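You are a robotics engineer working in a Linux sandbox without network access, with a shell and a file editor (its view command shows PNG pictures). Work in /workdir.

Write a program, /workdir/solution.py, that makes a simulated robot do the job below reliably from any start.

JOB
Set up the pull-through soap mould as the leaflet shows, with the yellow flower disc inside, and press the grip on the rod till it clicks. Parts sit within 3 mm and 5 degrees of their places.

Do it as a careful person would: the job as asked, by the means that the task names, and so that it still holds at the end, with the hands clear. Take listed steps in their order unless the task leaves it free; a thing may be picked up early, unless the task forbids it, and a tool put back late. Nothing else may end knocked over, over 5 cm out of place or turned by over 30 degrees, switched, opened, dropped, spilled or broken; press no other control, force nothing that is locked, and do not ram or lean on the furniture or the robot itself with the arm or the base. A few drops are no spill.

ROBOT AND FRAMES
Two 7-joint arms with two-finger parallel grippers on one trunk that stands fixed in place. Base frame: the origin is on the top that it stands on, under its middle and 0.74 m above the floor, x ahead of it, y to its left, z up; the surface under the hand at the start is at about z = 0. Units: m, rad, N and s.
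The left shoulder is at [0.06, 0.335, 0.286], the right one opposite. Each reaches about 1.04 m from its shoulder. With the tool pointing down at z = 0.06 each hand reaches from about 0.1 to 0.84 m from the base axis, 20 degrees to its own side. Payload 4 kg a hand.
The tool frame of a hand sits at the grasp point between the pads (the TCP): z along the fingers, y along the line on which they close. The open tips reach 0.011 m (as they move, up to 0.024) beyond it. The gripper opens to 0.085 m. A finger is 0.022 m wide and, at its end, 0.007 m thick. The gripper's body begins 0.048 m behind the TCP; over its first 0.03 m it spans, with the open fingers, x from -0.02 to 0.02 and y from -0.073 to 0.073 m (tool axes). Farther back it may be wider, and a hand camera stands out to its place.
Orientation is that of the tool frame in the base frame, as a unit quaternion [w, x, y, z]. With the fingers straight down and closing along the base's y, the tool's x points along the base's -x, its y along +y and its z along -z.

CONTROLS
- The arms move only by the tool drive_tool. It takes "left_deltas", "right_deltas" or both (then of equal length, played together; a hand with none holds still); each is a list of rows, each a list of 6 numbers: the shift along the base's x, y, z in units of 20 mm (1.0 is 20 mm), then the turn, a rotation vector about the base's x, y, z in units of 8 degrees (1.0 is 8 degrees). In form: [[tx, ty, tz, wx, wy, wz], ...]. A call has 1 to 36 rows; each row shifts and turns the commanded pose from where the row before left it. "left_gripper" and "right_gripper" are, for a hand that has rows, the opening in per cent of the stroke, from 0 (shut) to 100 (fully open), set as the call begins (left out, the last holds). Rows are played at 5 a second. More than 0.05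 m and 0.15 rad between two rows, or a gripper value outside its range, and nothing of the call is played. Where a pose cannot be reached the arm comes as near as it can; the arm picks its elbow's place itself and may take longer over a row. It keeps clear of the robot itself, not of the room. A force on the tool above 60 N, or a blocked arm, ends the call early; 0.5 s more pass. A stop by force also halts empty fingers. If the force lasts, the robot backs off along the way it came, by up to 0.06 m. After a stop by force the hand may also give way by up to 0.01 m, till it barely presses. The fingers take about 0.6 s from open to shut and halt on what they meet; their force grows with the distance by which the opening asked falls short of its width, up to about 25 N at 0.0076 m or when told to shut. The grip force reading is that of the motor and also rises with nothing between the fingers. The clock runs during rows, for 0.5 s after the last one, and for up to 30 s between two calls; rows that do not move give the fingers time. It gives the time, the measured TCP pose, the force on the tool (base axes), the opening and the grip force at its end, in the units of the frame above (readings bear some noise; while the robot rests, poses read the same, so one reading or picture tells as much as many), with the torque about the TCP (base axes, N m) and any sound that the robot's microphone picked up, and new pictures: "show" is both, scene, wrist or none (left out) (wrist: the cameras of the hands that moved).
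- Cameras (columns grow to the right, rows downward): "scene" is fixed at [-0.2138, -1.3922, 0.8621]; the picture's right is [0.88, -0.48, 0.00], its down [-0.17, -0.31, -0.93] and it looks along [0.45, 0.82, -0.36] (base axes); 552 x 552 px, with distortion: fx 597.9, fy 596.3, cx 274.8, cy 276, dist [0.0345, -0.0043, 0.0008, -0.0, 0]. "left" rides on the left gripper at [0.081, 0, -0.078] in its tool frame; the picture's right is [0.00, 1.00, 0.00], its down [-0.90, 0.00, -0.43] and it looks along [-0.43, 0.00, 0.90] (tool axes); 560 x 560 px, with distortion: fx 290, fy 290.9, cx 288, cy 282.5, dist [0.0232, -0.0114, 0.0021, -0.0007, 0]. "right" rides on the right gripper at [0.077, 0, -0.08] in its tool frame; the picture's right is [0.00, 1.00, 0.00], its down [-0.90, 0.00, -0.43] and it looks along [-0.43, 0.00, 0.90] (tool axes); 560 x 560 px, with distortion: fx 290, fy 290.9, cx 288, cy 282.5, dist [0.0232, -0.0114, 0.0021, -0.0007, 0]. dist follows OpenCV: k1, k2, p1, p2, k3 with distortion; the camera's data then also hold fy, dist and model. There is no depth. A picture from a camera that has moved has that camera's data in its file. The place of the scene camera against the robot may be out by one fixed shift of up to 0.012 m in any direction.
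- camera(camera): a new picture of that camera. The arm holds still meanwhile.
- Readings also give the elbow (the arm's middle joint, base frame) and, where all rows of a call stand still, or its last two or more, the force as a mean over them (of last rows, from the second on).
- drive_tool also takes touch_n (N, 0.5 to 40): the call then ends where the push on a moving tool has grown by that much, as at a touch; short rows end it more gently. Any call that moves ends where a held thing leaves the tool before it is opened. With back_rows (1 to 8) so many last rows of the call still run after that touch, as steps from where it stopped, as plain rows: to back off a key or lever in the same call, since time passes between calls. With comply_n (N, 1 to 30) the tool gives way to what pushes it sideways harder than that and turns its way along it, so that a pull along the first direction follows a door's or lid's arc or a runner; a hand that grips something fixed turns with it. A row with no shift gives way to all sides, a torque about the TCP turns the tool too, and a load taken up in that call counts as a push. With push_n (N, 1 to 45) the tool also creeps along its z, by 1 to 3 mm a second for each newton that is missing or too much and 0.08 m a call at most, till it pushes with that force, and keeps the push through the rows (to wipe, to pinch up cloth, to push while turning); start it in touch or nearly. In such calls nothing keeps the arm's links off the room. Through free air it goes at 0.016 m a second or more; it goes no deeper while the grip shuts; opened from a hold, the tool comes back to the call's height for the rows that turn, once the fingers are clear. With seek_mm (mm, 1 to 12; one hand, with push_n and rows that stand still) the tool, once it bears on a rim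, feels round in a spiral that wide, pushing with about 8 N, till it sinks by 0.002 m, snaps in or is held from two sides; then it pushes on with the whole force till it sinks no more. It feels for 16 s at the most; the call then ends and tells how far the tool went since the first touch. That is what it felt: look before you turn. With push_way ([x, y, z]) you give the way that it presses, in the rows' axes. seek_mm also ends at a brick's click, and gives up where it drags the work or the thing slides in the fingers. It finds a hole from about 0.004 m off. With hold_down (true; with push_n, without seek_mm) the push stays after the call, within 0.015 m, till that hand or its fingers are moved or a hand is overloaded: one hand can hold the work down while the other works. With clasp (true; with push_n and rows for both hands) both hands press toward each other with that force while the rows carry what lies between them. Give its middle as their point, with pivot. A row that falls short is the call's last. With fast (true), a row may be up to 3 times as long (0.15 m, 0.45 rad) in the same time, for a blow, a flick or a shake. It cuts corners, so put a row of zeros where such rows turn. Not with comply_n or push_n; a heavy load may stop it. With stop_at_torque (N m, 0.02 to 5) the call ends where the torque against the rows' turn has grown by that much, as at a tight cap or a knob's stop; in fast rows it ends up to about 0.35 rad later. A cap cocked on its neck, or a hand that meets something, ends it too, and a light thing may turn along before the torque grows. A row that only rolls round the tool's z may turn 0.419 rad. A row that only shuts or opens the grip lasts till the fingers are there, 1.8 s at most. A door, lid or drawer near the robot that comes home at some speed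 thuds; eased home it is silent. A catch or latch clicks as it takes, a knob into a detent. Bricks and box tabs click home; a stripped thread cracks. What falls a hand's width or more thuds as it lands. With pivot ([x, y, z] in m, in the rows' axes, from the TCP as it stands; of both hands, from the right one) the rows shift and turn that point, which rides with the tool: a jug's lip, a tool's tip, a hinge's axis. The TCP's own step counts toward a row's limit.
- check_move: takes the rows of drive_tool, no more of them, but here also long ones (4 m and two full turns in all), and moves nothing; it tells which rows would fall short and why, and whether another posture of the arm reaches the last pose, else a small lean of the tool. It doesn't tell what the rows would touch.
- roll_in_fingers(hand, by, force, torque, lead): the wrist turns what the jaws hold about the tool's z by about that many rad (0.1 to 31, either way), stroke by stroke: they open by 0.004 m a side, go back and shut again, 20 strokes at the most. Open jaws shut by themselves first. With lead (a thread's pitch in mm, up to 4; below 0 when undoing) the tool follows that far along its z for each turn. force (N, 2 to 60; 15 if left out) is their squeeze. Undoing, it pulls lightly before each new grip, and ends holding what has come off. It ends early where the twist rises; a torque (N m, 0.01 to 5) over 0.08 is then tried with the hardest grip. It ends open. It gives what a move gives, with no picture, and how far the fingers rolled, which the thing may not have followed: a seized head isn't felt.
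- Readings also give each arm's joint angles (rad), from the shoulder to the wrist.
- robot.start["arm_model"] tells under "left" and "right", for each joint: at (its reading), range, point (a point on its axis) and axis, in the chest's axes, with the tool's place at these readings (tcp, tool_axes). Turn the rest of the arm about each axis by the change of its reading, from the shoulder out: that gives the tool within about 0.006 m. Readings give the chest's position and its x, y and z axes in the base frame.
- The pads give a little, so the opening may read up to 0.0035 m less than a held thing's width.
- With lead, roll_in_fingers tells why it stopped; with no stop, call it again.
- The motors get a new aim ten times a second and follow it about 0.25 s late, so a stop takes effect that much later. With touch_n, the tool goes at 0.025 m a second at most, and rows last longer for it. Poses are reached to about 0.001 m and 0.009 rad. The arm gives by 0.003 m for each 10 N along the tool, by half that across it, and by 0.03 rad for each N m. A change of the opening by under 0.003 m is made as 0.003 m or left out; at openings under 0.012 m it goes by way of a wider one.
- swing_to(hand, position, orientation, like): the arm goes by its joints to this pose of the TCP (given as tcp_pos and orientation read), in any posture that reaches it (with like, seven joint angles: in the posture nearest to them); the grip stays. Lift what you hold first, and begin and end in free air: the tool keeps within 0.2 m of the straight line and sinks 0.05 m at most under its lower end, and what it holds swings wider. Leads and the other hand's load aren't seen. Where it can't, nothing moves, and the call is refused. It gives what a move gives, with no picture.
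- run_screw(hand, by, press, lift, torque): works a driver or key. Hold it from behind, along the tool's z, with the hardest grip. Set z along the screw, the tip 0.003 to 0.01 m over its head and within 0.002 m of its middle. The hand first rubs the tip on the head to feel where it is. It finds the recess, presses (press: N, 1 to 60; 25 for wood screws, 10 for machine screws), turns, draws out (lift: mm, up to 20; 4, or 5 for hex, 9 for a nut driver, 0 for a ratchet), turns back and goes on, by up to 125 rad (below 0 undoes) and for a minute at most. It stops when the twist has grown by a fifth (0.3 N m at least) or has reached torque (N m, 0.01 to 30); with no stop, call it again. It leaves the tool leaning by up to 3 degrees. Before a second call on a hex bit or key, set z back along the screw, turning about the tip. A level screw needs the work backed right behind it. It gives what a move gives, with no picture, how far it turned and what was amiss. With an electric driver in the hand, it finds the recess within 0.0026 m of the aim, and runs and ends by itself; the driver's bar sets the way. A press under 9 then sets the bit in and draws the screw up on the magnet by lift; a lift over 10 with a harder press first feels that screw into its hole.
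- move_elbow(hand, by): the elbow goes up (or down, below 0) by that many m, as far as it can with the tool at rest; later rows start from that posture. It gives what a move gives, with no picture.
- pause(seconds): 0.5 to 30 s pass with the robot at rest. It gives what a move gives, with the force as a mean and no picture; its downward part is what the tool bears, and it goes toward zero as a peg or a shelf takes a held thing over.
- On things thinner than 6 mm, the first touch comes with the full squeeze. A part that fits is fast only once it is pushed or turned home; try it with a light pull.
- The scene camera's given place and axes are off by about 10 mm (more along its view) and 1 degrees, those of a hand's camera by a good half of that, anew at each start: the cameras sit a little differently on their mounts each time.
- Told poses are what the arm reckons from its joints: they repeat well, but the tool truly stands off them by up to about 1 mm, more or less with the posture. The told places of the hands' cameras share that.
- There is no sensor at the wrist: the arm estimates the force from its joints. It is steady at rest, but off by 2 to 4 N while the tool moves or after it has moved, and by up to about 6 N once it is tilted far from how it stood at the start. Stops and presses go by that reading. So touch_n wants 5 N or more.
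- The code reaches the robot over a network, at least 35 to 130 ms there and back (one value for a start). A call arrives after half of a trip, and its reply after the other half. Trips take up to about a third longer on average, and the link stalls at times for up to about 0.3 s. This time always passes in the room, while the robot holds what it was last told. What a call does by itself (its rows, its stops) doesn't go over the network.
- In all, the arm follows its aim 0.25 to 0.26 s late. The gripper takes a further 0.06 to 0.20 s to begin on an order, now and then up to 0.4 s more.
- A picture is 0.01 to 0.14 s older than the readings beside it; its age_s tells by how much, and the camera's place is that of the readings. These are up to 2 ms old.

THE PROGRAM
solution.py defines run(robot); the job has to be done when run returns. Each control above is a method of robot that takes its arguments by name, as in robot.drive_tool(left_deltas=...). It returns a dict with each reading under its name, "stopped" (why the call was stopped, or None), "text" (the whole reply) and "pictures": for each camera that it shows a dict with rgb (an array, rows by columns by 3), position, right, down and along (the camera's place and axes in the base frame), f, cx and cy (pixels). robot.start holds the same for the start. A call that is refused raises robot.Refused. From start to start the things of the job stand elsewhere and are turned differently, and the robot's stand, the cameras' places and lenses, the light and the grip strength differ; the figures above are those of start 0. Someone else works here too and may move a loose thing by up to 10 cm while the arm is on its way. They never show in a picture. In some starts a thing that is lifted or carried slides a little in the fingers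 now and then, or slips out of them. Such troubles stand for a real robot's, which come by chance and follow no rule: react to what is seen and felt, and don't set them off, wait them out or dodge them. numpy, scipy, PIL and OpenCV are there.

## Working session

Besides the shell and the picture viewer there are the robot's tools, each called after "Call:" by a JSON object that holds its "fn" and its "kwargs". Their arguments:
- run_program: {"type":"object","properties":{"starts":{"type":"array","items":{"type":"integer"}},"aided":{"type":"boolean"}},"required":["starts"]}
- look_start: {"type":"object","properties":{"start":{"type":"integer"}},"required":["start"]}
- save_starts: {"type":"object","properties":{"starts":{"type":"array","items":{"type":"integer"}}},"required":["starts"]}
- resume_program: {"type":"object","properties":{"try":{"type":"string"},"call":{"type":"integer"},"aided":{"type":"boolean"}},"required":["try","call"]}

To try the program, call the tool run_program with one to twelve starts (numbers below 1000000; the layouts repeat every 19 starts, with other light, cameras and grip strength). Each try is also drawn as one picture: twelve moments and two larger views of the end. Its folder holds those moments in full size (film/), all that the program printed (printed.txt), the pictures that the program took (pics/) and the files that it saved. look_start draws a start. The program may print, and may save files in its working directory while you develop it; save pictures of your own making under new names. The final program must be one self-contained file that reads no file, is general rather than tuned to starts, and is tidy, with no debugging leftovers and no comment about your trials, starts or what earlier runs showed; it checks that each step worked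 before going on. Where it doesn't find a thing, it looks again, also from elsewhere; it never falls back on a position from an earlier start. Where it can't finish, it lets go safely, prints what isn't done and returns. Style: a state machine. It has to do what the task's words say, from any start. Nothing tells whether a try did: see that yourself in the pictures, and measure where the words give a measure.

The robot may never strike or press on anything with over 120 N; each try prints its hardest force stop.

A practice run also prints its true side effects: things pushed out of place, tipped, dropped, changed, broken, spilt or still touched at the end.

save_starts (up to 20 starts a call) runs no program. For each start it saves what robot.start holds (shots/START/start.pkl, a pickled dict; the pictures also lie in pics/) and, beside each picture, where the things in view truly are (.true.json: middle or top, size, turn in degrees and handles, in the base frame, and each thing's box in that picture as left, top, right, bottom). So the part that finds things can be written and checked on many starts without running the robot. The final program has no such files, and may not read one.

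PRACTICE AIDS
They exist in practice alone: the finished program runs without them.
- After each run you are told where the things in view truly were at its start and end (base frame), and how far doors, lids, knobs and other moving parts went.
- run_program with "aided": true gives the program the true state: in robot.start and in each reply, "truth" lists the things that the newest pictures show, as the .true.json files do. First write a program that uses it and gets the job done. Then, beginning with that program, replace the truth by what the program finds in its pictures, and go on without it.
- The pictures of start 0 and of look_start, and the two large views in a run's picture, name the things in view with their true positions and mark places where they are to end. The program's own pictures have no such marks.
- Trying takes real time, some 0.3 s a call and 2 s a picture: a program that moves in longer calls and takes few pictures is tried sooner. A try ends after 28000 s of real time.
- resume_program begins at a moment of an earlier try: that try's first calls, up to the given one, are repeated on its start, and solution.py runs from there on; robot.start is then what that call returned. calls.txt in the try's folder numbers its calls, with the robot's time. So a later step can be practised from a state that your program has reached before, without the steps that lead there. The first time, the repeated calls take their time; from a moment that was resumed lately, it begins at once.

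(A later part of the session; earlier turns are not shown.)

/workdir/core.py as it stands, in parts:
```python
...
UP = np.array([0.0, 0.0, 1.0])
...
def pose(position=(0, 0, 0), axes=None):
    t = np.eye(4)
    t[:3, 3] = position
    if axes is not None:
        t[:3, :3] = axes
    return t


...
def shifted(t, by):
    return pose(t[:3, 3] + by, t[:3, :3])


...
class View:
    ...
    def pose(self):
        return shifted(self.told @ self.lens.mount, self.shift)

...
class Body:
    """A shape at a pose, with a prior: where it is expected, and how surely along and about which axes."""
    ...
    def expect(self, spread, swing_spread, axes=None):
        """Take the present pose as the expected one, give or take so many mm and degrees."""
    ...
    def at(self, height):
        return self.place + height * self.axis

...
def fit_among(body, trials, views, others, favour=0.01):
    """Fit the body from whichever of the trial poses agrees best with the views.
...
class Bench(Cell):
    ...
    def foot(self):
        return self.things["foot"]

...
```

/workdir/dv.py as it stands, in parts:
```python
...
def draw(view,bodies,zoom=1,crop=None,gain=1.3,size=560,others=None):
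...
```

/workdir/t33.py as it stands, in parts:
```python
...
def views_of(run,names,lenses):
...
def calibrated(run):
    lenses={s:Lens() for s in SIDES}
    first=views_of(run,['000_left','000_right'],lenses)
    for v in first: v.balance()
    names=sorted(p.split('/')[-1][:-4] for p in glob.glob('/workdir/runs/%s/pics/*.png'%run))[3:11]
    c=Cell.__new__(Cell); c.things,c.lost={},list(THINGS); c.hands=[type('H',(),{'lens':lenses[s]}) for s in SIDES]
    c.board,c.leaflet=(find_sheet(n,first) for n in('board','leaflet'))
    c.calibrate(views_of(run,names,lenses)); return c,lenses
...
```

Call:
{"fn": "run_program", "kwargs": {"starts": [153,125,128,129,130,131,133,135,136,137]}}

```text
start 153: the program ran to its end; ended at 987 s after 451 calls; force stops 0; side effects: none; picture: runs/050_start153/film.png
truly, at the start (base frame, m): column mould foot middle [0.17, -0.073, 0.027], turned 91.0 degrees; mould end cap middle [0.357, 0.212, 0.023], turned 165.0 degrees; pull rod middle [0.38, -0.039, 0.032], turned 1.0 degrees; flower pattern disc middle [0.282, 0.321, 0.018], turned 2.0 degrees; mould pipe middle [0.382, 0.419, 0.069], turned 94.0 degrees; guide collar middle [0.21, 0.027, 0.018], turned -94.0 degrees; pouring spout middle [0.302, -0.175, 0.019], turned 50.0 degrees; rod grip middle [0.361, 0.118, 0.022], turned -176.0 degrees; leaflet middle [0.53, 0.135, 0.133], turned -90.0 degrees; star pattern disc middle [0.235, 0.239, 0.018], turned -89.0 degrees; column mould kit board middle [0.282, 0.137, 0.018], turned -89.0 degrees; wheel pattern disc middle [0.232, 0.383, 0.018], turned -89.0 degrees
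truly, at the end (base frame, m): column mould foot middle [0.195, -0.001, 0.028], turned 90.0 degrees; mould end cap middle [0.195, -0.001, 0.049], turned 150.0 degrees; pull rod middle [0.196, -0.002, 0.132], turned 165.0 degrees; mould pipe middle [0.196, -0.001, 0.103], turned 123.0 degrees; guide collar middle [0.195, -0.001, 0.159], turned 146.0 degrees; pouring spout middle [0.195, -0.001, 0.177], turned 30.0 degrees; rod grip middle [0.196, -0.002, 0.226], turned -177.0 degrees; wheel pattern disc middle [0.232, 0.383, 0.018], turned -89.0 degrees; star pattern disc middle [0.235, 0.239, 0.018], turned -89.0 degrees
fetch (cap): the cap is not where it was
The mould is set up.

start 125: the program ran to its end; ended at 816 s after 362 calls; force stops 0; side effects: none; picture: runs/050_start125/film.png
truly, at the start (base frame, m): column mould foot middle [0.312, 0.065, 0.028], turned 72.0 degrees; mould end cap middle [0.394, 0.24, 0.023], turned 99.0 degrees; pull rod middle [0.424, -0.093, 0.032], turned 0.0 degrees; flower pattern disc middle [0.465, 0.353, 0.016], turned 150.0 degrees; mould pipe middle [0.358, 0.33, 0.069], turned 61.0 degrees; guide collar middle [0.259, -0.062, 0.018], turned 95.0 degrees; pouring spout middle [0.345, -0.156, 0.033], turned -113.0 degrees; rod grip middle [0.352, 0.171, 0.022], turned 134.0 degrees; star pattern disc middle [0.285, 0.188, 0.018], turned -90.0 degrees; leaflet middle [0.582, 0.063, 0.133], turned -92.0 degrees; column mould kit board middle [0.33, 0.085, 0.018], turned -90.0 degrees; wheel pattern disc middle [0.285, 0.332, 0.018], turned -90.0 degrees; leaflet middle [0.556, 0.085, 0.773], turned 90.0 degrees
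truly, at the end (base frame, m): column mould foot middle [0.312, 0.065, 0.028], turned 72.0 degrees; mould end cap middle [0.312, 0.065, 0.049], turned -83.0 degrees; pull rod middle [0.313, 0.065, 0.132], turned 147.0 degrees; mould pipe middle [0.312, 0.065, 0.103], turned 73.0 degrees; guide collar middle [0.312, 0.066, 0.159], turned -163.0 degrees; pouring spout middle [0.312, 0.066, 0.177], turned 20.0 degrees; rod grip middle [0.313, 0.065, 0.226], turned 176.0 degrees; wheel pattern disc middle [0.285, 0.332, 0.018], turned -90.0 degrees; star pattern disc middle [0.285, 0.188, 0.018], turned -90.0 degrees
The mould is set up.

start 128: the program ran to its end; ended at 734 s after 345 calls; force stops 0; side effects: none; picture: runs/050_start128/film.png
truly, at the start (base frame, m): column mould foot middle [0.323, 0.167, 0.028], turned 71.0 degrees; mould end cap middle [0.378, 0.313, 0.023], turned 135.0 degrees; pull rod middle [0.418, -0.006, 0.032], turned 0.0 degrees; flower pattern disc middle [0.234, 0.344, 0.018], turned -121.0 degrees; mould pipe middle [0.362, 0.439, 0.069], turned -128.0 degrees; guide collar middle [0.199, -0.003, 0.018], turned 7.0 degrees; pouring spout middle [0.273, -0.086, 0.033], turned -79.0 degrees; rod grip middle [0.432, 0.172, 0.022], turned 136.0 degrees; wheel pattern disc middle [0.275, 0.418, 0.018], turned -90.0 degrees; leaflet middle [0.58, 0.169, 0.133], turned -91.0 degrees; column mould kit board middle [0.322, 0.171, 0.018], turned -90.0 degrees; star pattern disc middle [0.277, 0.274, 0.018], turned -90.0 degrees
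truly, at the end (base frame, m): column mould foot middle [0.323, 0.167, 0.028], turned 71.0 degrees; mould end cap middle [0.324, 0.167, 0.049], turned 101.0 degrees; pull rod middle [0.324, 0.167, 0.132], turned 146.0 degrees; mould pipe middle [0.324, 0.167, 0.103], turned -86.0 degrees; guide collar middle [0.324, 0.167, 0.159], turned 78.0 degrees; pouring spout middle [0.324, 0.167, 0.177], turned -144.0 degrees; rod grip middle [0.324, 0.167, 0.226], turned -18.0 degrees; wheel pattern disc middle [0.275, 0.418, 0.018], turned -90.0 degrees; star pattern disc middle [0.277, 0.274, 0.018], turned -90.0 degrees; column mould kit board middle [0.322, 0.171, 0.018], turned -90.0 degrees
The mould is set up.

start 129: the program ran to its end; ended at 830 s after 436 calls; force stops 0; side effects: none; picture: runs/050_start129/film.png
truly, at the start (base frame, m): column mould foot middle [0.212, 0.136, 0.028], turned -91.0 degrees; mould end cap middle [0.352, 0.267, 0.023], turned -71.0 degrees; pull rod middle [0.364, -0.044, 0.032], turned -1.0 degrees; flower pattern disc middle [0.139, 0.318, 0.016], turned -93.0 degrees; mould pipe middle [0.453, 0.474, 0.025], turned -41.0 degrees; guide collar middle [0.202, -0.02, 0.018], turned 169.0 degrees; pouring spout middle [0.243, -0.12, 0.033], turned 1.0 degrees; rod grip middle [0.315, 0.118, 0.022], turned 95.0 degrees; leaflet middle [0.535, 0.118, 0.133], turned -90.0 degrees; column mould kit board middle [0.272, 0.135, 0.018], turned -91.0 degrees; star pattern disc middle [0.229, 0.239, 0.018], turned -91.0 degrees; wheel pattern disc middle [0.231, 0.383, 0.018], turned -91.0 degrees
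truly, at the end (base frame, m): column mould foot middle [0.213, 0.136, 0.028], turned -91.0 degrees; mould end cap middle [0.213, 0.137, 0.049], turned -87.0 degrees; pull rod middle [0.213, 0.137, 0.132], turned 118.0 degrees; mould pipe middle [0.213, 0.137, 0.103], turned -160.0 degrees; guide collar middle [0.214, 0.137, 0.159], turned 123.0 degrees; pouring spout middle [0.214, 0.137, 0.177], turned 14.0 degrees; rod grip middle [0.214, 0.137, 0.226], turned 42.0 degrees; wheel pattern disc middle [0.231, 0.383, 0.018], turned -91.0 degrees; star pattern disc middle [0.229, 0.239, 0.018], turned -91.0 degrees
carry (rod): the rod slipped out of the fingers
The mould is set up.

start 130: the program ran to its end; ended at 745 s after 353 calls; force stops 0; side effects: none; picture: runs/050_start130/film.png
truly, at the start (base frame, m): column mould foot middle [0.301, 0.151, 0.028], turned -20.0 degrees; mould end cap middle [0.402, 0.298, 0.023], turned 96.0 degrees; pull rod middle [0.387, -0.019, 0.032], turned -4.0 degrees; flower pattern disc middle [0.191, 0.297, 0.018], turned 104.0 degrees; mould pipe middle [0.348, 0.419, 0.069], turned -19.0 degrees; guide collar middle [0.256, 0.043, 0.018], turned -94.0 degrees; pouring spout middle [0.197, -0.067, 0.033], turned -152.0 degrees; rod grip middle [0.413, 0.185, 0.022], turned -48.0 degrees; leaflet middle [0.573, 0.159, 0.133], turned -89.0 degrees; column mould kit board middle [0.305, 0.165, 0.018], turned -94.0 degrees; wheel pattern disc middle [0.276, 0.414, 0.018], turned -94.0 degrees; star pattern disc middle [0.266, 0.271, 0.018], turned -94.0 degrees
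truly, at the end (base frame, m): column mould foot middle [0.3, 0.151, 0.028], turned -20.0 degrees; mould end cap middle [0.301, 0.15, 0.049], turned 61.0 degrees; pull rod middle [0.3, 0.15, 0.132], turned 115.0 degrees; mould pipe middle [0.301, 0.15, 0.103], turned -22.0 degrees; guide collar middle [0.3, 0.15, 0.159], turned -174.0 degrees; pouring spout middle [0.3, 0.151, 0.177], turned -67.0 degrees; rod grip middle [0.3, 0.15, 0.226], turned 83.0 degrees; wheel pattern disc middle [0.276, 0.414, 0.018], turned -94.0 degrees; star pattern disc middle [0.266, 0.271, 0.018], turned -94.0 degrees; column mould kit board middle [0.305, 0.165, 0.018], turned -94.0 degrees
The mould is set up.

start 131: the program ran to its end; ended at 832 s after 388 calls; force stops 0; side effects: none; picture: runs/050_start131/film.png
truly, at the start (base frame, m): column mould foot middle [0.274, 0.083, 0.028], turned -89.0 degrees; mould end cap middle [0.418, 0.169, 0.023], turned -172.0 degrees; pull rod middle [0.43, -0.093, 0.032], turned 1.0 degrees; flower pattern disc middle [0.197, 0.288, 0.016], turned 65.0 degrees; mould pipe middle [0.413, 0.331, 0.069], turned 151.0 degrees; guide collar middle [0.222, -0.105, 0.018], turned 83.0 degrees; pouring spout middle [0.374, -0.237, 0.018], turned 14.0 degrees; rod grip middle [0.439, 0.071, 0.022], turned 159.0 degrees; leaflet middle [0.58, 0.085, 0.133], turned -90.0 degrees; star pattern disc middle [0.288, 0.186, 0.018], turned -89.0 degrees; wheel pattern disc middle [0.286, 0.33, 0.018], turned -89.0 degrees; column mould kit board middle [0.334, 0.084, 0.018], turned -89.0 degrees
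truly, at the end (base frame, m): column mould foot middle [0.274, 0.083, 0.028], turned -89.0 degrees; mould end cap middle [0.274, 0.083, 0.049], turned -157.0 degrees; pull rod middle [0.274, 0.083, 0.132], turned 150.0 degrees; mould pipe middle [0.274, 0.083, 0.103], turned -179.0 degrees; guide collar middle [0.274, 0.084, 0.159], turned -156.0 degrees; pouring spout middle [0.274, 0.084, 0.177], turned 137.0 degrees; rod grip middle [0.274, 0.083, 0.226], turned 78.0 degrees; wheel pattern disc middle [0.286, 0.33, 0.018], turned -89.0 degrees; star pattern disc middle [0.288, 0.186, 0.018], turned -89.0 degrees
fetch (grip): the grip is not where it was
The mould is set up.

start 133: the program ran to its end; ended at 724 s after 343 calls; force stops 0; side effects: none; picture: runs/050_start133/film.png
truly, at the start (base frame, m): column mould foot middle [0.231, 0.078, 0.028], turned -116.0 degrees; mould end cap middle [0.393, 0.075, 0.023], turned -171.0 degrees; pull rod middle [0.424, -0.093, 0.032], turned 0.0 degrees; flower pattern disc middle [0.428, 0.385, 0.015], turned -42.0 degrees; mould pipe middle [0.202, 0.25, 0.069], turned 103.0 degrees; guide collar middle [0.23, -0.053, 0.018], turned 87.0 degrees; pouring spout middle [0.334, -0.06, 0.033], turned -29.0 degrees; rod grip middle [0.44, 0.14, 0.022], turned 12.0 degrees; leaflet middle [0.577, 0.046, 0.133], turned -89.0 degrees; wheel pattern disc middle [0.285, 0.332, 0.018], turned -90.0 degrees; star pattern disc middle [0.285, 0.188, 0.018], turned -90.0 degrees; column mould kit board middle [0.33, 0.085, 0.018], turned -90.0 degrees
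truly, at the end (base frame, m): column mould foot middle [0.231, 0.078, 0.028], turned -116.0 degrees; mould end cap middle [0.231, 0.079, 0.049], turned 117.0 degrees; pull rod middle [0.231, 0.079, 0.132], turned 153.0 degrees; mould pipe middle [0.231, 0.079, 0.103], turned 92.0 degrees; guide collar middle [0.232, 0.079, 0.159], turned -119.0 degrees; pouring spout middle [0.232, 0.079, 0.177], turned 35.0 degrees; rod grip middle [0.232, 0.079, 0.226], turned 31.0 degrees; star pattern disc middle [0.285, 0.188, 0.018], turned -90.0 degrees
The mould is set up.

start 135: the program ran to its end; ended at 690 s after 347 calls; force stops 0; side effects: none; picture: runs/050_start135/film.png
truly, at the start (base frame, m): column mould foot middle [0.263, 0.176, 0.028], turned -91.0 degrees; mould end cap middle [0.416, 0.171, 0.023], turned 13.0 degrees; pull rod middle [0.415, -0.004, 0.032], turned -1.0 degrees; flower pattern disc middle [0.219, 0.302, 0.018], turned -177.0 degrees; mould pipe middle [0.382, 0.462, 0.069], turned 72.0 degrees; guide collar middle [0.207, -0.05, 0.018], turned 54.0 degrees; pouring spout middle [0.202, 0.072, 0.033], turned 77.0 degrees; rod grip middle [0.429, 0.264, 0.022], turned -163.0 degrees; leaflet middle [0.584, 0.163, 0.133], turned -90.0 degrees; column mould kit board middle [0.323, 0.175, 0.018], turned -91.0 degrees; wheel pattern disc middle [0.28, 0.423, 0.018], turned -91.0 degrees; star pattern disc middle [0.279, 0.279, 0.018], turned -91.0 degrees
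truly, at the end (base frame, m): column mould foot middle [0.263, 0.176, 0.028], turned -91.0 degrees; mould end cap middle [0.263, 0.177, 0.049], turned -17.0 degrees; pull rod middle [0.262, 0.177, 0.132], turned 135.0 degrees; mould pipe middle [0.263, 0.177, 0.103], turned 87.0 degrees; guide collar middle [0.262, 0.177, 0.159], turned -6.0 degrees; pouring spout middle [0.262, 0.177, 0.177], turned 90.0 degrees; rod grip middle [0.262, 0.177, 0.226], turned -134.0 degrees; wheel pattern disc middle [0.28, 0.423, 0.018], turned -91.0 degrees; star pattern disc middle [0.279, 0.279, 0.018], turned -91.0 degrees; column mould kit board middle [0.323, 0.175, 0.018], turned -91.0 degrees
The mould is set up.

start 136: the program ran to its end; ended at 801 s after 371 calls; force stops 0; side effects: none; picture: runs/050_start136/film.png
truly, at the start (base frame, m): column mould foot middle [0.269, 0.063, 0.028], turned -91.0 degrees; mould end cap middle [0.357, 0.163, 0.023], turned 174.0 degrees; pull rod middle [0.42, -0.117, 0.032], turned -1.0 degrees; flower pattern disc middle [0.306, -0.053, 0.018], turned 37.0 degrees; mould pipe middle [0.505, 0.412, 0.025], turned -38.0 degrees; guide collar middle [0.353, -0.179, 0.018], turned 44.0 degrees; pouring spout middle [0.203, -0.122, 0.033], turned -174.0 degrees; rod grip middle [0.414, 0.049, 0.022], turned 174.0 degrees; star pattern disc middle [0.285, 0.166, 0.018], turned -91.0 degrees; leaflet middle [0.58, 0.085, 0.133], turned -90.0 degrees; wheel pattern disc middle [0.288, 0.31, 0.018], turned -91.0 degrees; column mould kit board middle [0.329, 0.063, 0.018], turned -91.0 degrees
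truly, at the end (base frame, m): column mould foot middle [0.269, 0.064, 0.028], turned -91.0 degrees; mould end cap middle [0.269, 0.064, 0.049], turned -156.0 degrees; pull rod middle [0.269, 0.064, 0.132], turned 163.0 degrees; mould pipe middle [0.269, 0.064, 0.103], turned -139.0 degrees; guide collar middle [0.269, 0.064, 0.159], turned 43.0 degrees; pouring spout middle [0.268, 0.064, 0.177], turned -175.0 degrees; rod grip middle [0.269, 0.064, 0.226], turned -97.0 degrees; wheel pattern disc middle [0.288, 0.31, 0.018], turned -91.0 degrees
The mould is set up.

start 137: the program ran to its end; ended at 2113 s after 746 calls; force stops 0; side effects: none; picture: runs/050_start137/film.png
truly, at the start (base frame, m): column mould foot middle [0.22, 0.085, 0.028], turned -90.0 degrees; mould end cap middle [0.347, 0.055, 0.023], turned -169.0 degrees; pull rod middle [0.374, -0.093, 0.032], turned 0.0 degrees; flower pattern disc middle [0.203, 0.262, 0.018], turned -112.0 degrees; mould pipe middle [0.37, 0.347, 0.069], turned -99.0 degrees; guide collar middle [0.292, -0.095, 0.018], turned 144.0 degrees; pouring spout middle [0.112, -0.038, 0.018], turned -63.0 degrees; rod grip middle [0.349, 0.132, 0.022], turned 49.0 degrees; leaflet middle [0.524, 0.081, 0.133], turned -89.0 degrees; wheel pattern disc middle [0.235, 0.332, 0.018], turned -90.0 degrees; star pattern disc middle [0.235, 0.188, 0.018], turned -90.0 degrees; column mould kit board middle [0.28, 0.085, 0.018], turned -90.0 degrees
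truly, at the end (base frame, m): column mould foot middle [0.22, 0.085, 0.028], turned -90.0 degrees; mould end cap middle [0.22, 0.086, 0.049], turned -168.0 degrees; pull rod middle [0.149, 0.036, 0.042], turned 115.0 degrees; flower pattern disc middle [0.203, 0.068, 0.072], turned -3.0 degrees; mould pipe middle [0.298, -0.297, 0.025], turned 180.0 degrees; guide collar middle [0.292, -0.095, 0.018], turned 144.0 degrees; pouring spout middle [0.127, -0.072, 0.019], turned -54.0 degrees; rod grip middle [0.349, 0.132, 0.022], turned 48.0 degrees; wheel pattern disc middle [0.235, 0.332, 0.018], turned -90.0 degrees; star pattern disc middle [0.235, 0.188, 0.018], turned -90.0 degrees
aim (pipe): the pipe cannot be made out in the hand
aim (pipe): the pipe cannot be made out in the hand
aim (pipe): the rod is not where it was
inspect (disc): the disc does not show in the mould
inspect (disc): the disc does not show in the mould
search (disc): the disc is nowhere to be seen
search (disc): the disc is nowhere to be seen
search (disc): the disc is nowhere to be seen
search (disc): the disc is nowhere to be seen
search (disc): the disc is nowhere to be seen
search (disc): the disc is nowhere to be seen
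search (disc): the disc is nowhere to be seen
search (disc): the disc is nowhere to be seen
search (disc): the disc is nowhere to be seen
search (disc): the disc is nowhere to be seen
Not done: the rod, disc, pipe, collar, spout, grip.
```

```bash
cd /workdir && cp solution.py final_050.py && rm -rf src_050 && cp -r src src_050 && ls runs/050_start137/pics | grep png | tr '\n' ' ' | cut -c1-1100; echo; sed -n 135,230p runs/050_start137/calls.txt | awk '{printf "%s:%s:%s  ", $1,$2,substr($4,1,5)} NR%8==0{print ""}'
```

```text
000_left.png 000_right.png 000_scene.png 006_left.png 009_left.png 012_left.png 014_left.png 019_right.png 022_right.png 025_right.png 027_right.png 033_right.png 036_right.png 038_right.png 048_left.png 052_left.png 053_right.png 084_right.png 086_right.png 090_right.png 092_right.png 094_right.png 102_left.png 105_left.png 106_right.png 119_right.png 122_right.png 128_right.png 130_right.png 132_right.png 140_left.png 144_left.png 145_right.png 163_right.png 167_right.png 172_right.png 174_right.png 176_right.png 184_left.png 188_left.png 189_right.png 200_left.png 205_left.png 206_right.png 218_left.png 222_left.png 223_right.png 240_left.png 242_left.png 251_left.png 253_left.png 262_left.png 265_left.png 269_left.png 277_left.png 281_left.png 285_left.png 287_left.png 293_left.png 296_left.png 298_left.png 302_left.png 304_left.png 306_left.png 309_left.png 311_left.png 320_left.png 322_left.png 326_left.png 330_left.png 334_left.png 341_left.png 343_left.png 347_left.png 349_left.png 352_left.png 355_left.png 357_left.png 359_left.png 362_left.png 365_left.png 374_left.png 379_

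135:309.1:swing  136:309.1:camer  137:313.0:swing  138:316.8:swing  139:320.6:swing  140:320.7:camer  141:324.3:drive  142:328.3:swing  
143:332.3:swing  144:332.4:camer  145:334.6:drive  146:334.7:camer  147:336.3:drive  148:336.4:camer  149:337.2:drive  150:338.6:drive  
151:340.8:drive  152:344.6:swing  153:345.9:swing  154:351.8:swing  155:351.9:camer  156:354.6:swing  157:357.3:swing  158:360.1:swing  
159:360.1:camer  160:360.2:camer  161:361.7:drive  162:362.4:drive  163:363.2:drive  164:366.1:swing  165:368.8:swing  166:371.5:swing  
167:372.5:drive  168:373.9:swing  169:382.5:swing  170:382.6:camer  171:385.6:swing  172:388.4:swing  173:391.2:swing  174:391.2:camer  
175:391.4:camer  176:392.9:drive  177:393.7:drive  178:394.5:drive  179:396.9:swing  180:398.9:swing  181:401.1:swing  182:404.5:swing  
183:405.5:drive  184:406.4:swing  185:414.8:swing  186:414.9:camer  187:418.7:swing  188:422.1:swing  189:425.6:swing  190:425.7:camer  
191:425.8:camer  192:428.2:drive  193:429.0:drive  194:429.8:drive  195:432.5:swing  196:434.9:swing  197:437.2:swing  198:440.9:swing  
199:441.9:drive  200:443.3:swing  201:445.0:swing  202:447.3:swing  203:450.4:swing  204:455.5:swing  205:459.9:swing  206:459.9:camer  
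207:471.6:swing  208:471.7:camer  209:473.0:drive  210:473.8:drive  211:477.4:swing  212:480.7:swing  213:481.7:drive  214:485.4:swing  
215:488.6:swing  216:488.6:camer  217:500.3:swing  218:500.4:camer  219:501.7:drive  220:502.5:drive  221:505.2:swing  222:507.4:swing  
223:508.4:drive  224:512.7:swing  225:514.8:swing  226:514.9:camer  227:518.2:swing  228:521.3:swing  229:521.4:camer  230:525.1:swing  
```

View /workdir/runs/050_start137/film.png

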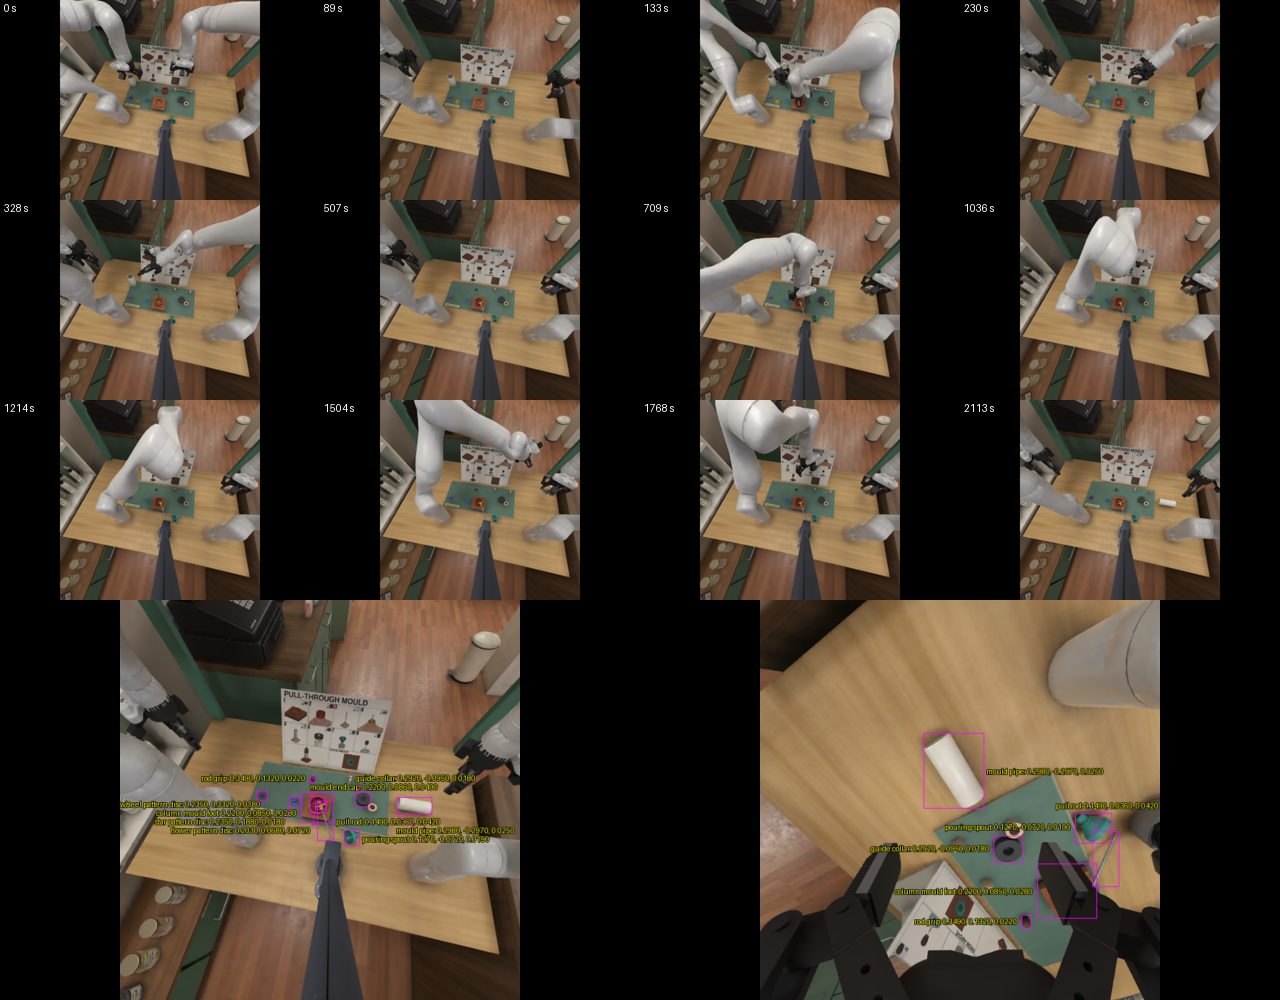

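```bash
cd /workdir/runs/050_start137/pics && python3 - <<'EOF'
import cv2,numpy as np
L='184_left 188_left 189_right 200_left 205_left 206_right 218_left 222_left 223_right'.split()
ims=[cv2.resize(cv2.imread(p+'.png'),(440,440),interpolation=cv2.INTER_AREA) for p in L]
cv2.imwrite('/tmp/v.png',np.vstack([np.hstack(ims[i:i+3]) for i in (0,3,6)]))
EOF
```

```text
(no output)
```

View /tmp/v.png

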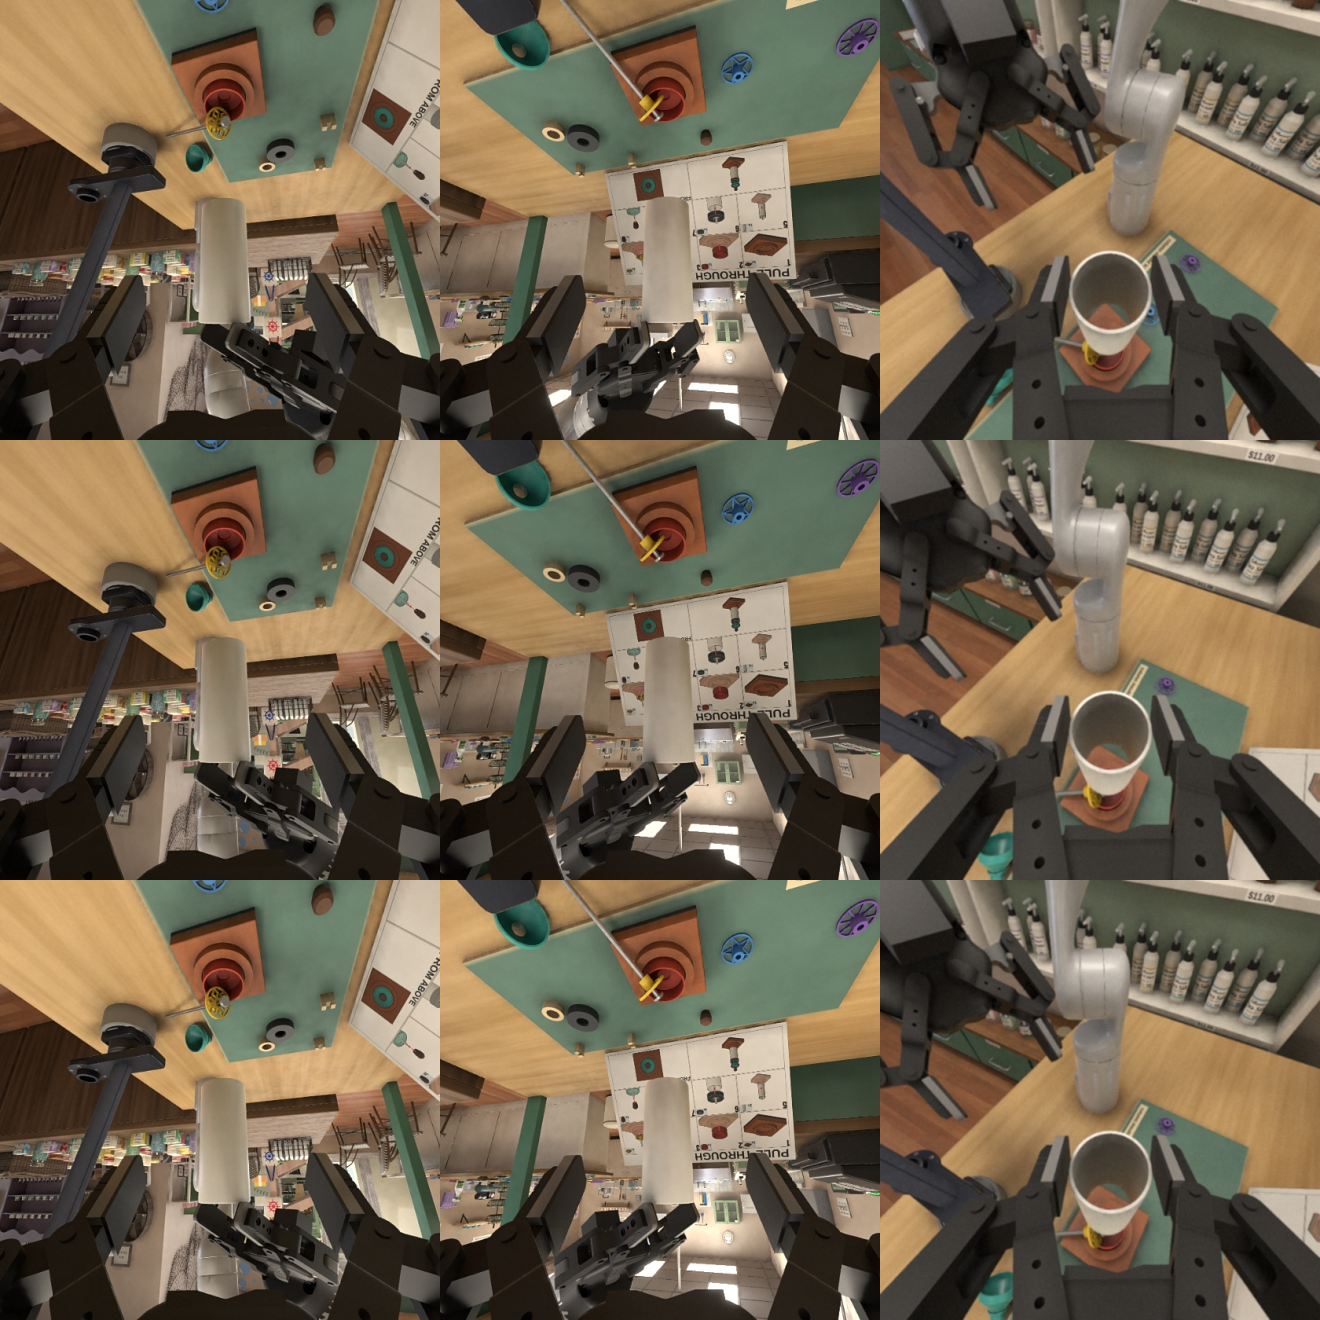

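```bash
cd /workdir && export OMP_NUM_THREADS=1 OPENBLAS_NUM_THREADS=1 && cat > t43.py <<'EOF'
from t33 import *
run='050_start137'
c,lenses=calibrated(run); pickle.dump((lenses,{n:b.pose for n,b in c.things.items()}),open('/tmp/c137.pkl','wb')); foot=c.things['foot']; print(foot.place)
for names in (['184_left','188_left'],['200_left','205_left'],['218_left','222_left']):
    views=views_of(run,names,lenses); b=Body('pipe',foot.pose@pose(UP*(0.216+0.025))); b.expect((5,5,10),(5,5,5))
    fit_among(b,[shifted(b.pose,[x,y,-z]) for z in np.arange(0,0.05,0.008) for x in (-.01,0,.01) for y in (-.01,0,.01)],views,[])
    print(names,(b.place-foot.at(0.241))*1000,b.tilt,b.support,b.seen)
ims=[cv2.imread('/workdir/runs/%s/pics/%s.png'%(run,n)) for n in ('167_right','172_right','176_right')]
cv2.imwrite('/tmp/v.png',np.hstack(ims+[draw(views[1],[b],1.5,b.middle)]))
EOF
python3 t43.py; grep -h "among" runs/0[234]*/log.txt | grep -v " rod \| foot " | awk '{gsub(/[\[\]d]/," ",$0); print}' | awk '{m=sqrt($5*$5+$6*$6+$7*$7); if (m>5) print $4,$5,$6,$7,$8,$10}' | sort | head -60
```

```text
[0.2206 0.0849 0.0092]
['184_left', '188_left'] [ -0.9548   2.8307 -35.048 ] 0.3107549193003421 0.39834790392361924 297
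['200_left', '205_left'] [ -0.8058   2.6784 -35.2257] 0.1058860341314351 0.3794616672506336 297
['218_left', '222_left'] [ -0.7042   2.6538 -34.1734] 0.03529574327391986 0.38400833709094284 297
cap -0.3 0.7 -7.9 0.3° s0.66/712
grip -0.0 -0.5 5.5 0.1° s0.64/115
grip -0.1 0.9 5.1 0.1° s0.65/111
grip -0.2 0.3 5.3 0.2° s0.71/140
grip -0.2 0.3 5.4 0.2° s0.70/143
grip -0.3 0.1 5.2 0.2° s0.66/131
grip -0.3 0.2 5.7 0.1° s0.68/139
grip -0.3 0.3 5.3 0.2° s0.50/156
grip -0.3 0.5 5.3 0.2° s0.65/113
grip -0.4 -0.5 5.3 0.1° s0.53/149
grip -0.4 0.0 5.1 0.1° s0.69/148
grip -0.4 0.7 5.0 0.3° s0.64/128
grip -0.5 -0.1 5.1 0.1° s0.52/143
grip -0.5 -0.1 5.4 0.1° s0.70/141
grip -0.5 0.0 5.0 0.2° s0.63/158
grip -0.5 0.3 5.2 0.1° s0.70/148
grip -0.5 0.5 5.0 0.1° s0.67/158
grip -0.5 0.6 5.4 0.1° s0.68/137
grip -0.5 0.8 5.5 0.1° s0.69/137
grip -0.5 1.1 5.2 0.3° s0.67/145
grip -0.7 -0.5 5.9 0.3° s0.53/153
grip -0.7 -0.6 5.5 0.2° s0.54/149
grip -0.7 0.5 5.1 0.2° s0.63/158
grip -0.8 -0.4 5.7 0.2° s0.54/150
grip -0.9 -0.2 5.5 0.2° s0.57/121
grip -1.0 -0.2 5.5 0.1° s0.54/151
grip -1.0 -0.2 5.7 0.1° s0.53/148
grip -1.1 -0.3 5.5 0.1° s0.53/147
grip -1.1 -0.5 5.6 0.1° s0.54/149
grip -1.2 0.2 5.6 0.2° s0.55/149
grip -1.4 -0.1 5.9 0.2° s0.54/150
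grip 0.1 0.6 5.0 0.2° s0.46/160
grip 0.2 0.1 5.4 0.1° s0.73/139
grip 0.2 0.7 5.0 0.3° s0.65/134
grip 0.3 0.5 5.3 0.1° s0.59/138
grip 0.4 0.6 5.0 0.2° s0.50/142
grip 0.5 0.4 5.4 0.1° s0.52/141
grip 0.6 0.9 5.0 0.3° s0.49/162
isc -0.6 5.2 14.1 11.4° s0.09/374
isc -2.3 4.3 15.1 14.8° s0.07/378
isc -3.0 2.1 12.0 9.9° s0.06/399
isc 0.3 -0.5 13.6 3.5° s0.06/373
isc 0.6 -0.4 9.2 12.9° s0.06/387
isc 1.7 -6.1 10.7 12.1° s0.06/383
isc 2.0 -2.5 10.6 13.5° s0.05/374
isc 2.5 -4.4 12.9 10.7° s0.06/345
isc 3.2 -5.2 11.1 13.1° s0.06/373
pipe -0.1 5.1 8.2 1.9° s0.26/364
pipe -0.4 4.4 8.8 2.9° s0.31/369
pipe 0.9 4.6 8.2 2.9° s0.35/363
pipe 4.6 2.3 7.5 3.2° s0.43/364
spout -0.1 10.7 -0.0 0.0° s0.07/275
spout -2.2 1.0 4.8 0.6° s0.50/430
spout -2.3 0.8 4.7 0.6° s0.52/427
spout 0.1 1.0 5.7 0.2° s0.49/771
spout 0.4 -0.0 5.6 0.3° s0.57/805
```

View /tmp/v.png

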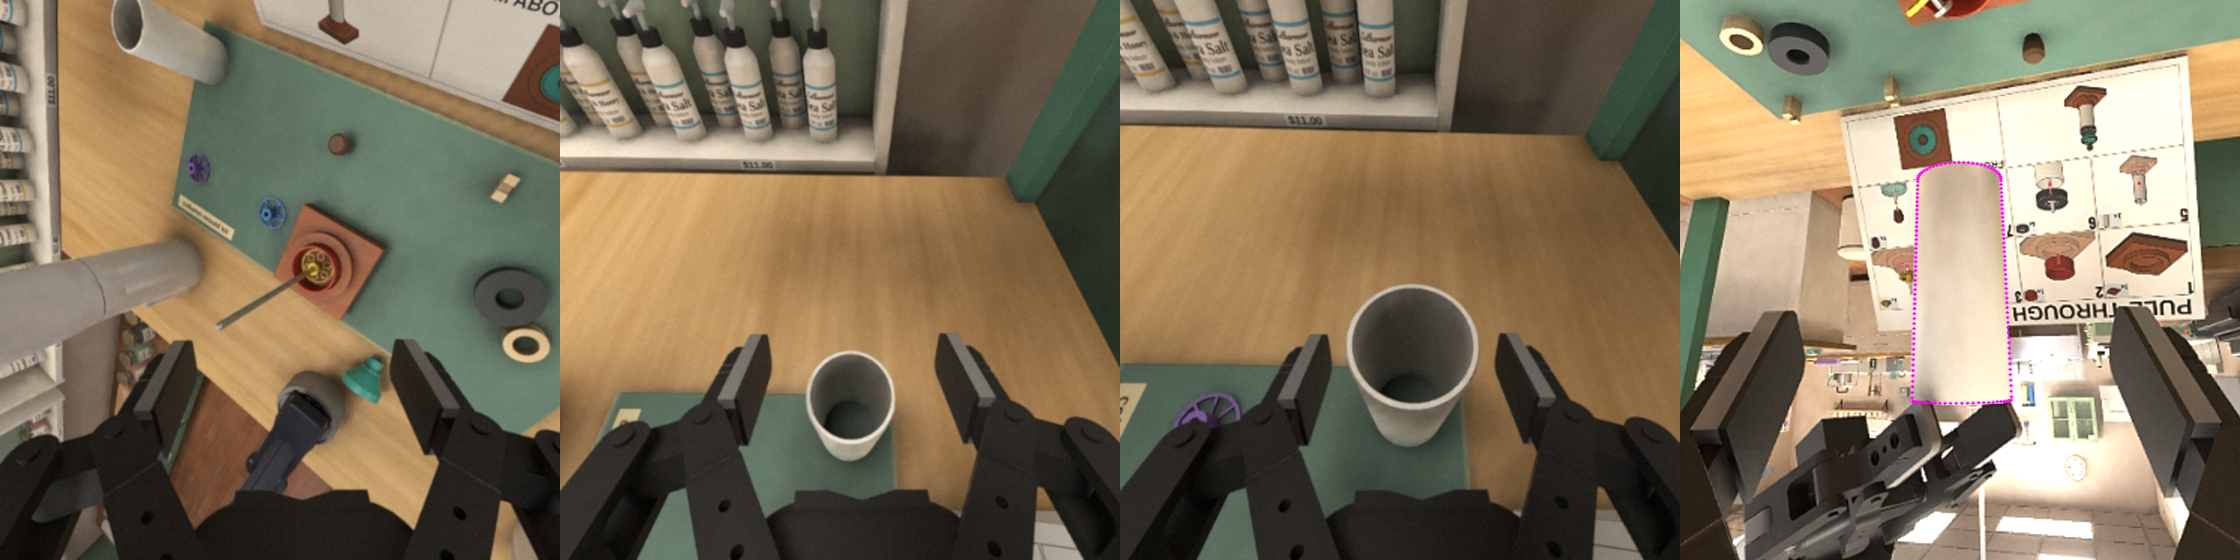

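```bash
cd /workdir && ls && wc -l src/*.py && cmp solution.py final_050.py && echo same
```

```text
__pycache__
build.py
colours.pkl
colours2.pkl
core.py
core_old.py
dbg.py
dev2.py
dev_drop.py
dev_probe.py
dev_resume.py
dev_sag.py
dev_stub.py
devlib.py
drops.txt
dv.py
ed.py
final_036.py
final_046.py
final_050.py
fuzz.py
kin.py
mock.py
mont.py
pics
refs.pkl
resume.txt
runs
shots
show_truth.py
solution.py
spy.py
src
src_019
src_024
src_028
src_029
src_032
src_036
src_046
src_050
start0
t1.py
t10.py
t11.py
t12.py
t13.py
t14.py
t15.py
t16.py
t17.py
t18.py
t19.py
t2.py
t20.py
t21.py
t22.py
t23.py
t24.py
t25.py
t26.py
t27.py
t28.py
t29.py
t3.py
t30.py
t31.py
t32.py
t33.py
t34.py
t35.py
t36.py
t37.py
t38.py
t39.py
t4.py
t40.py
t41.py
t42.py
t43.py
t5.py
t6.py
t7.py
t8.py
t9.py
tri.py
v
   231 src/a_base.py
   119 src/b_shapes.py
   316 src/c_fit.py
   163 src/d_find.py
   233 src/e_plan.py
   182 src/f_hand.py
   249 src/g_cell.py
   644 src/h_job.py
  2137 total
same
```

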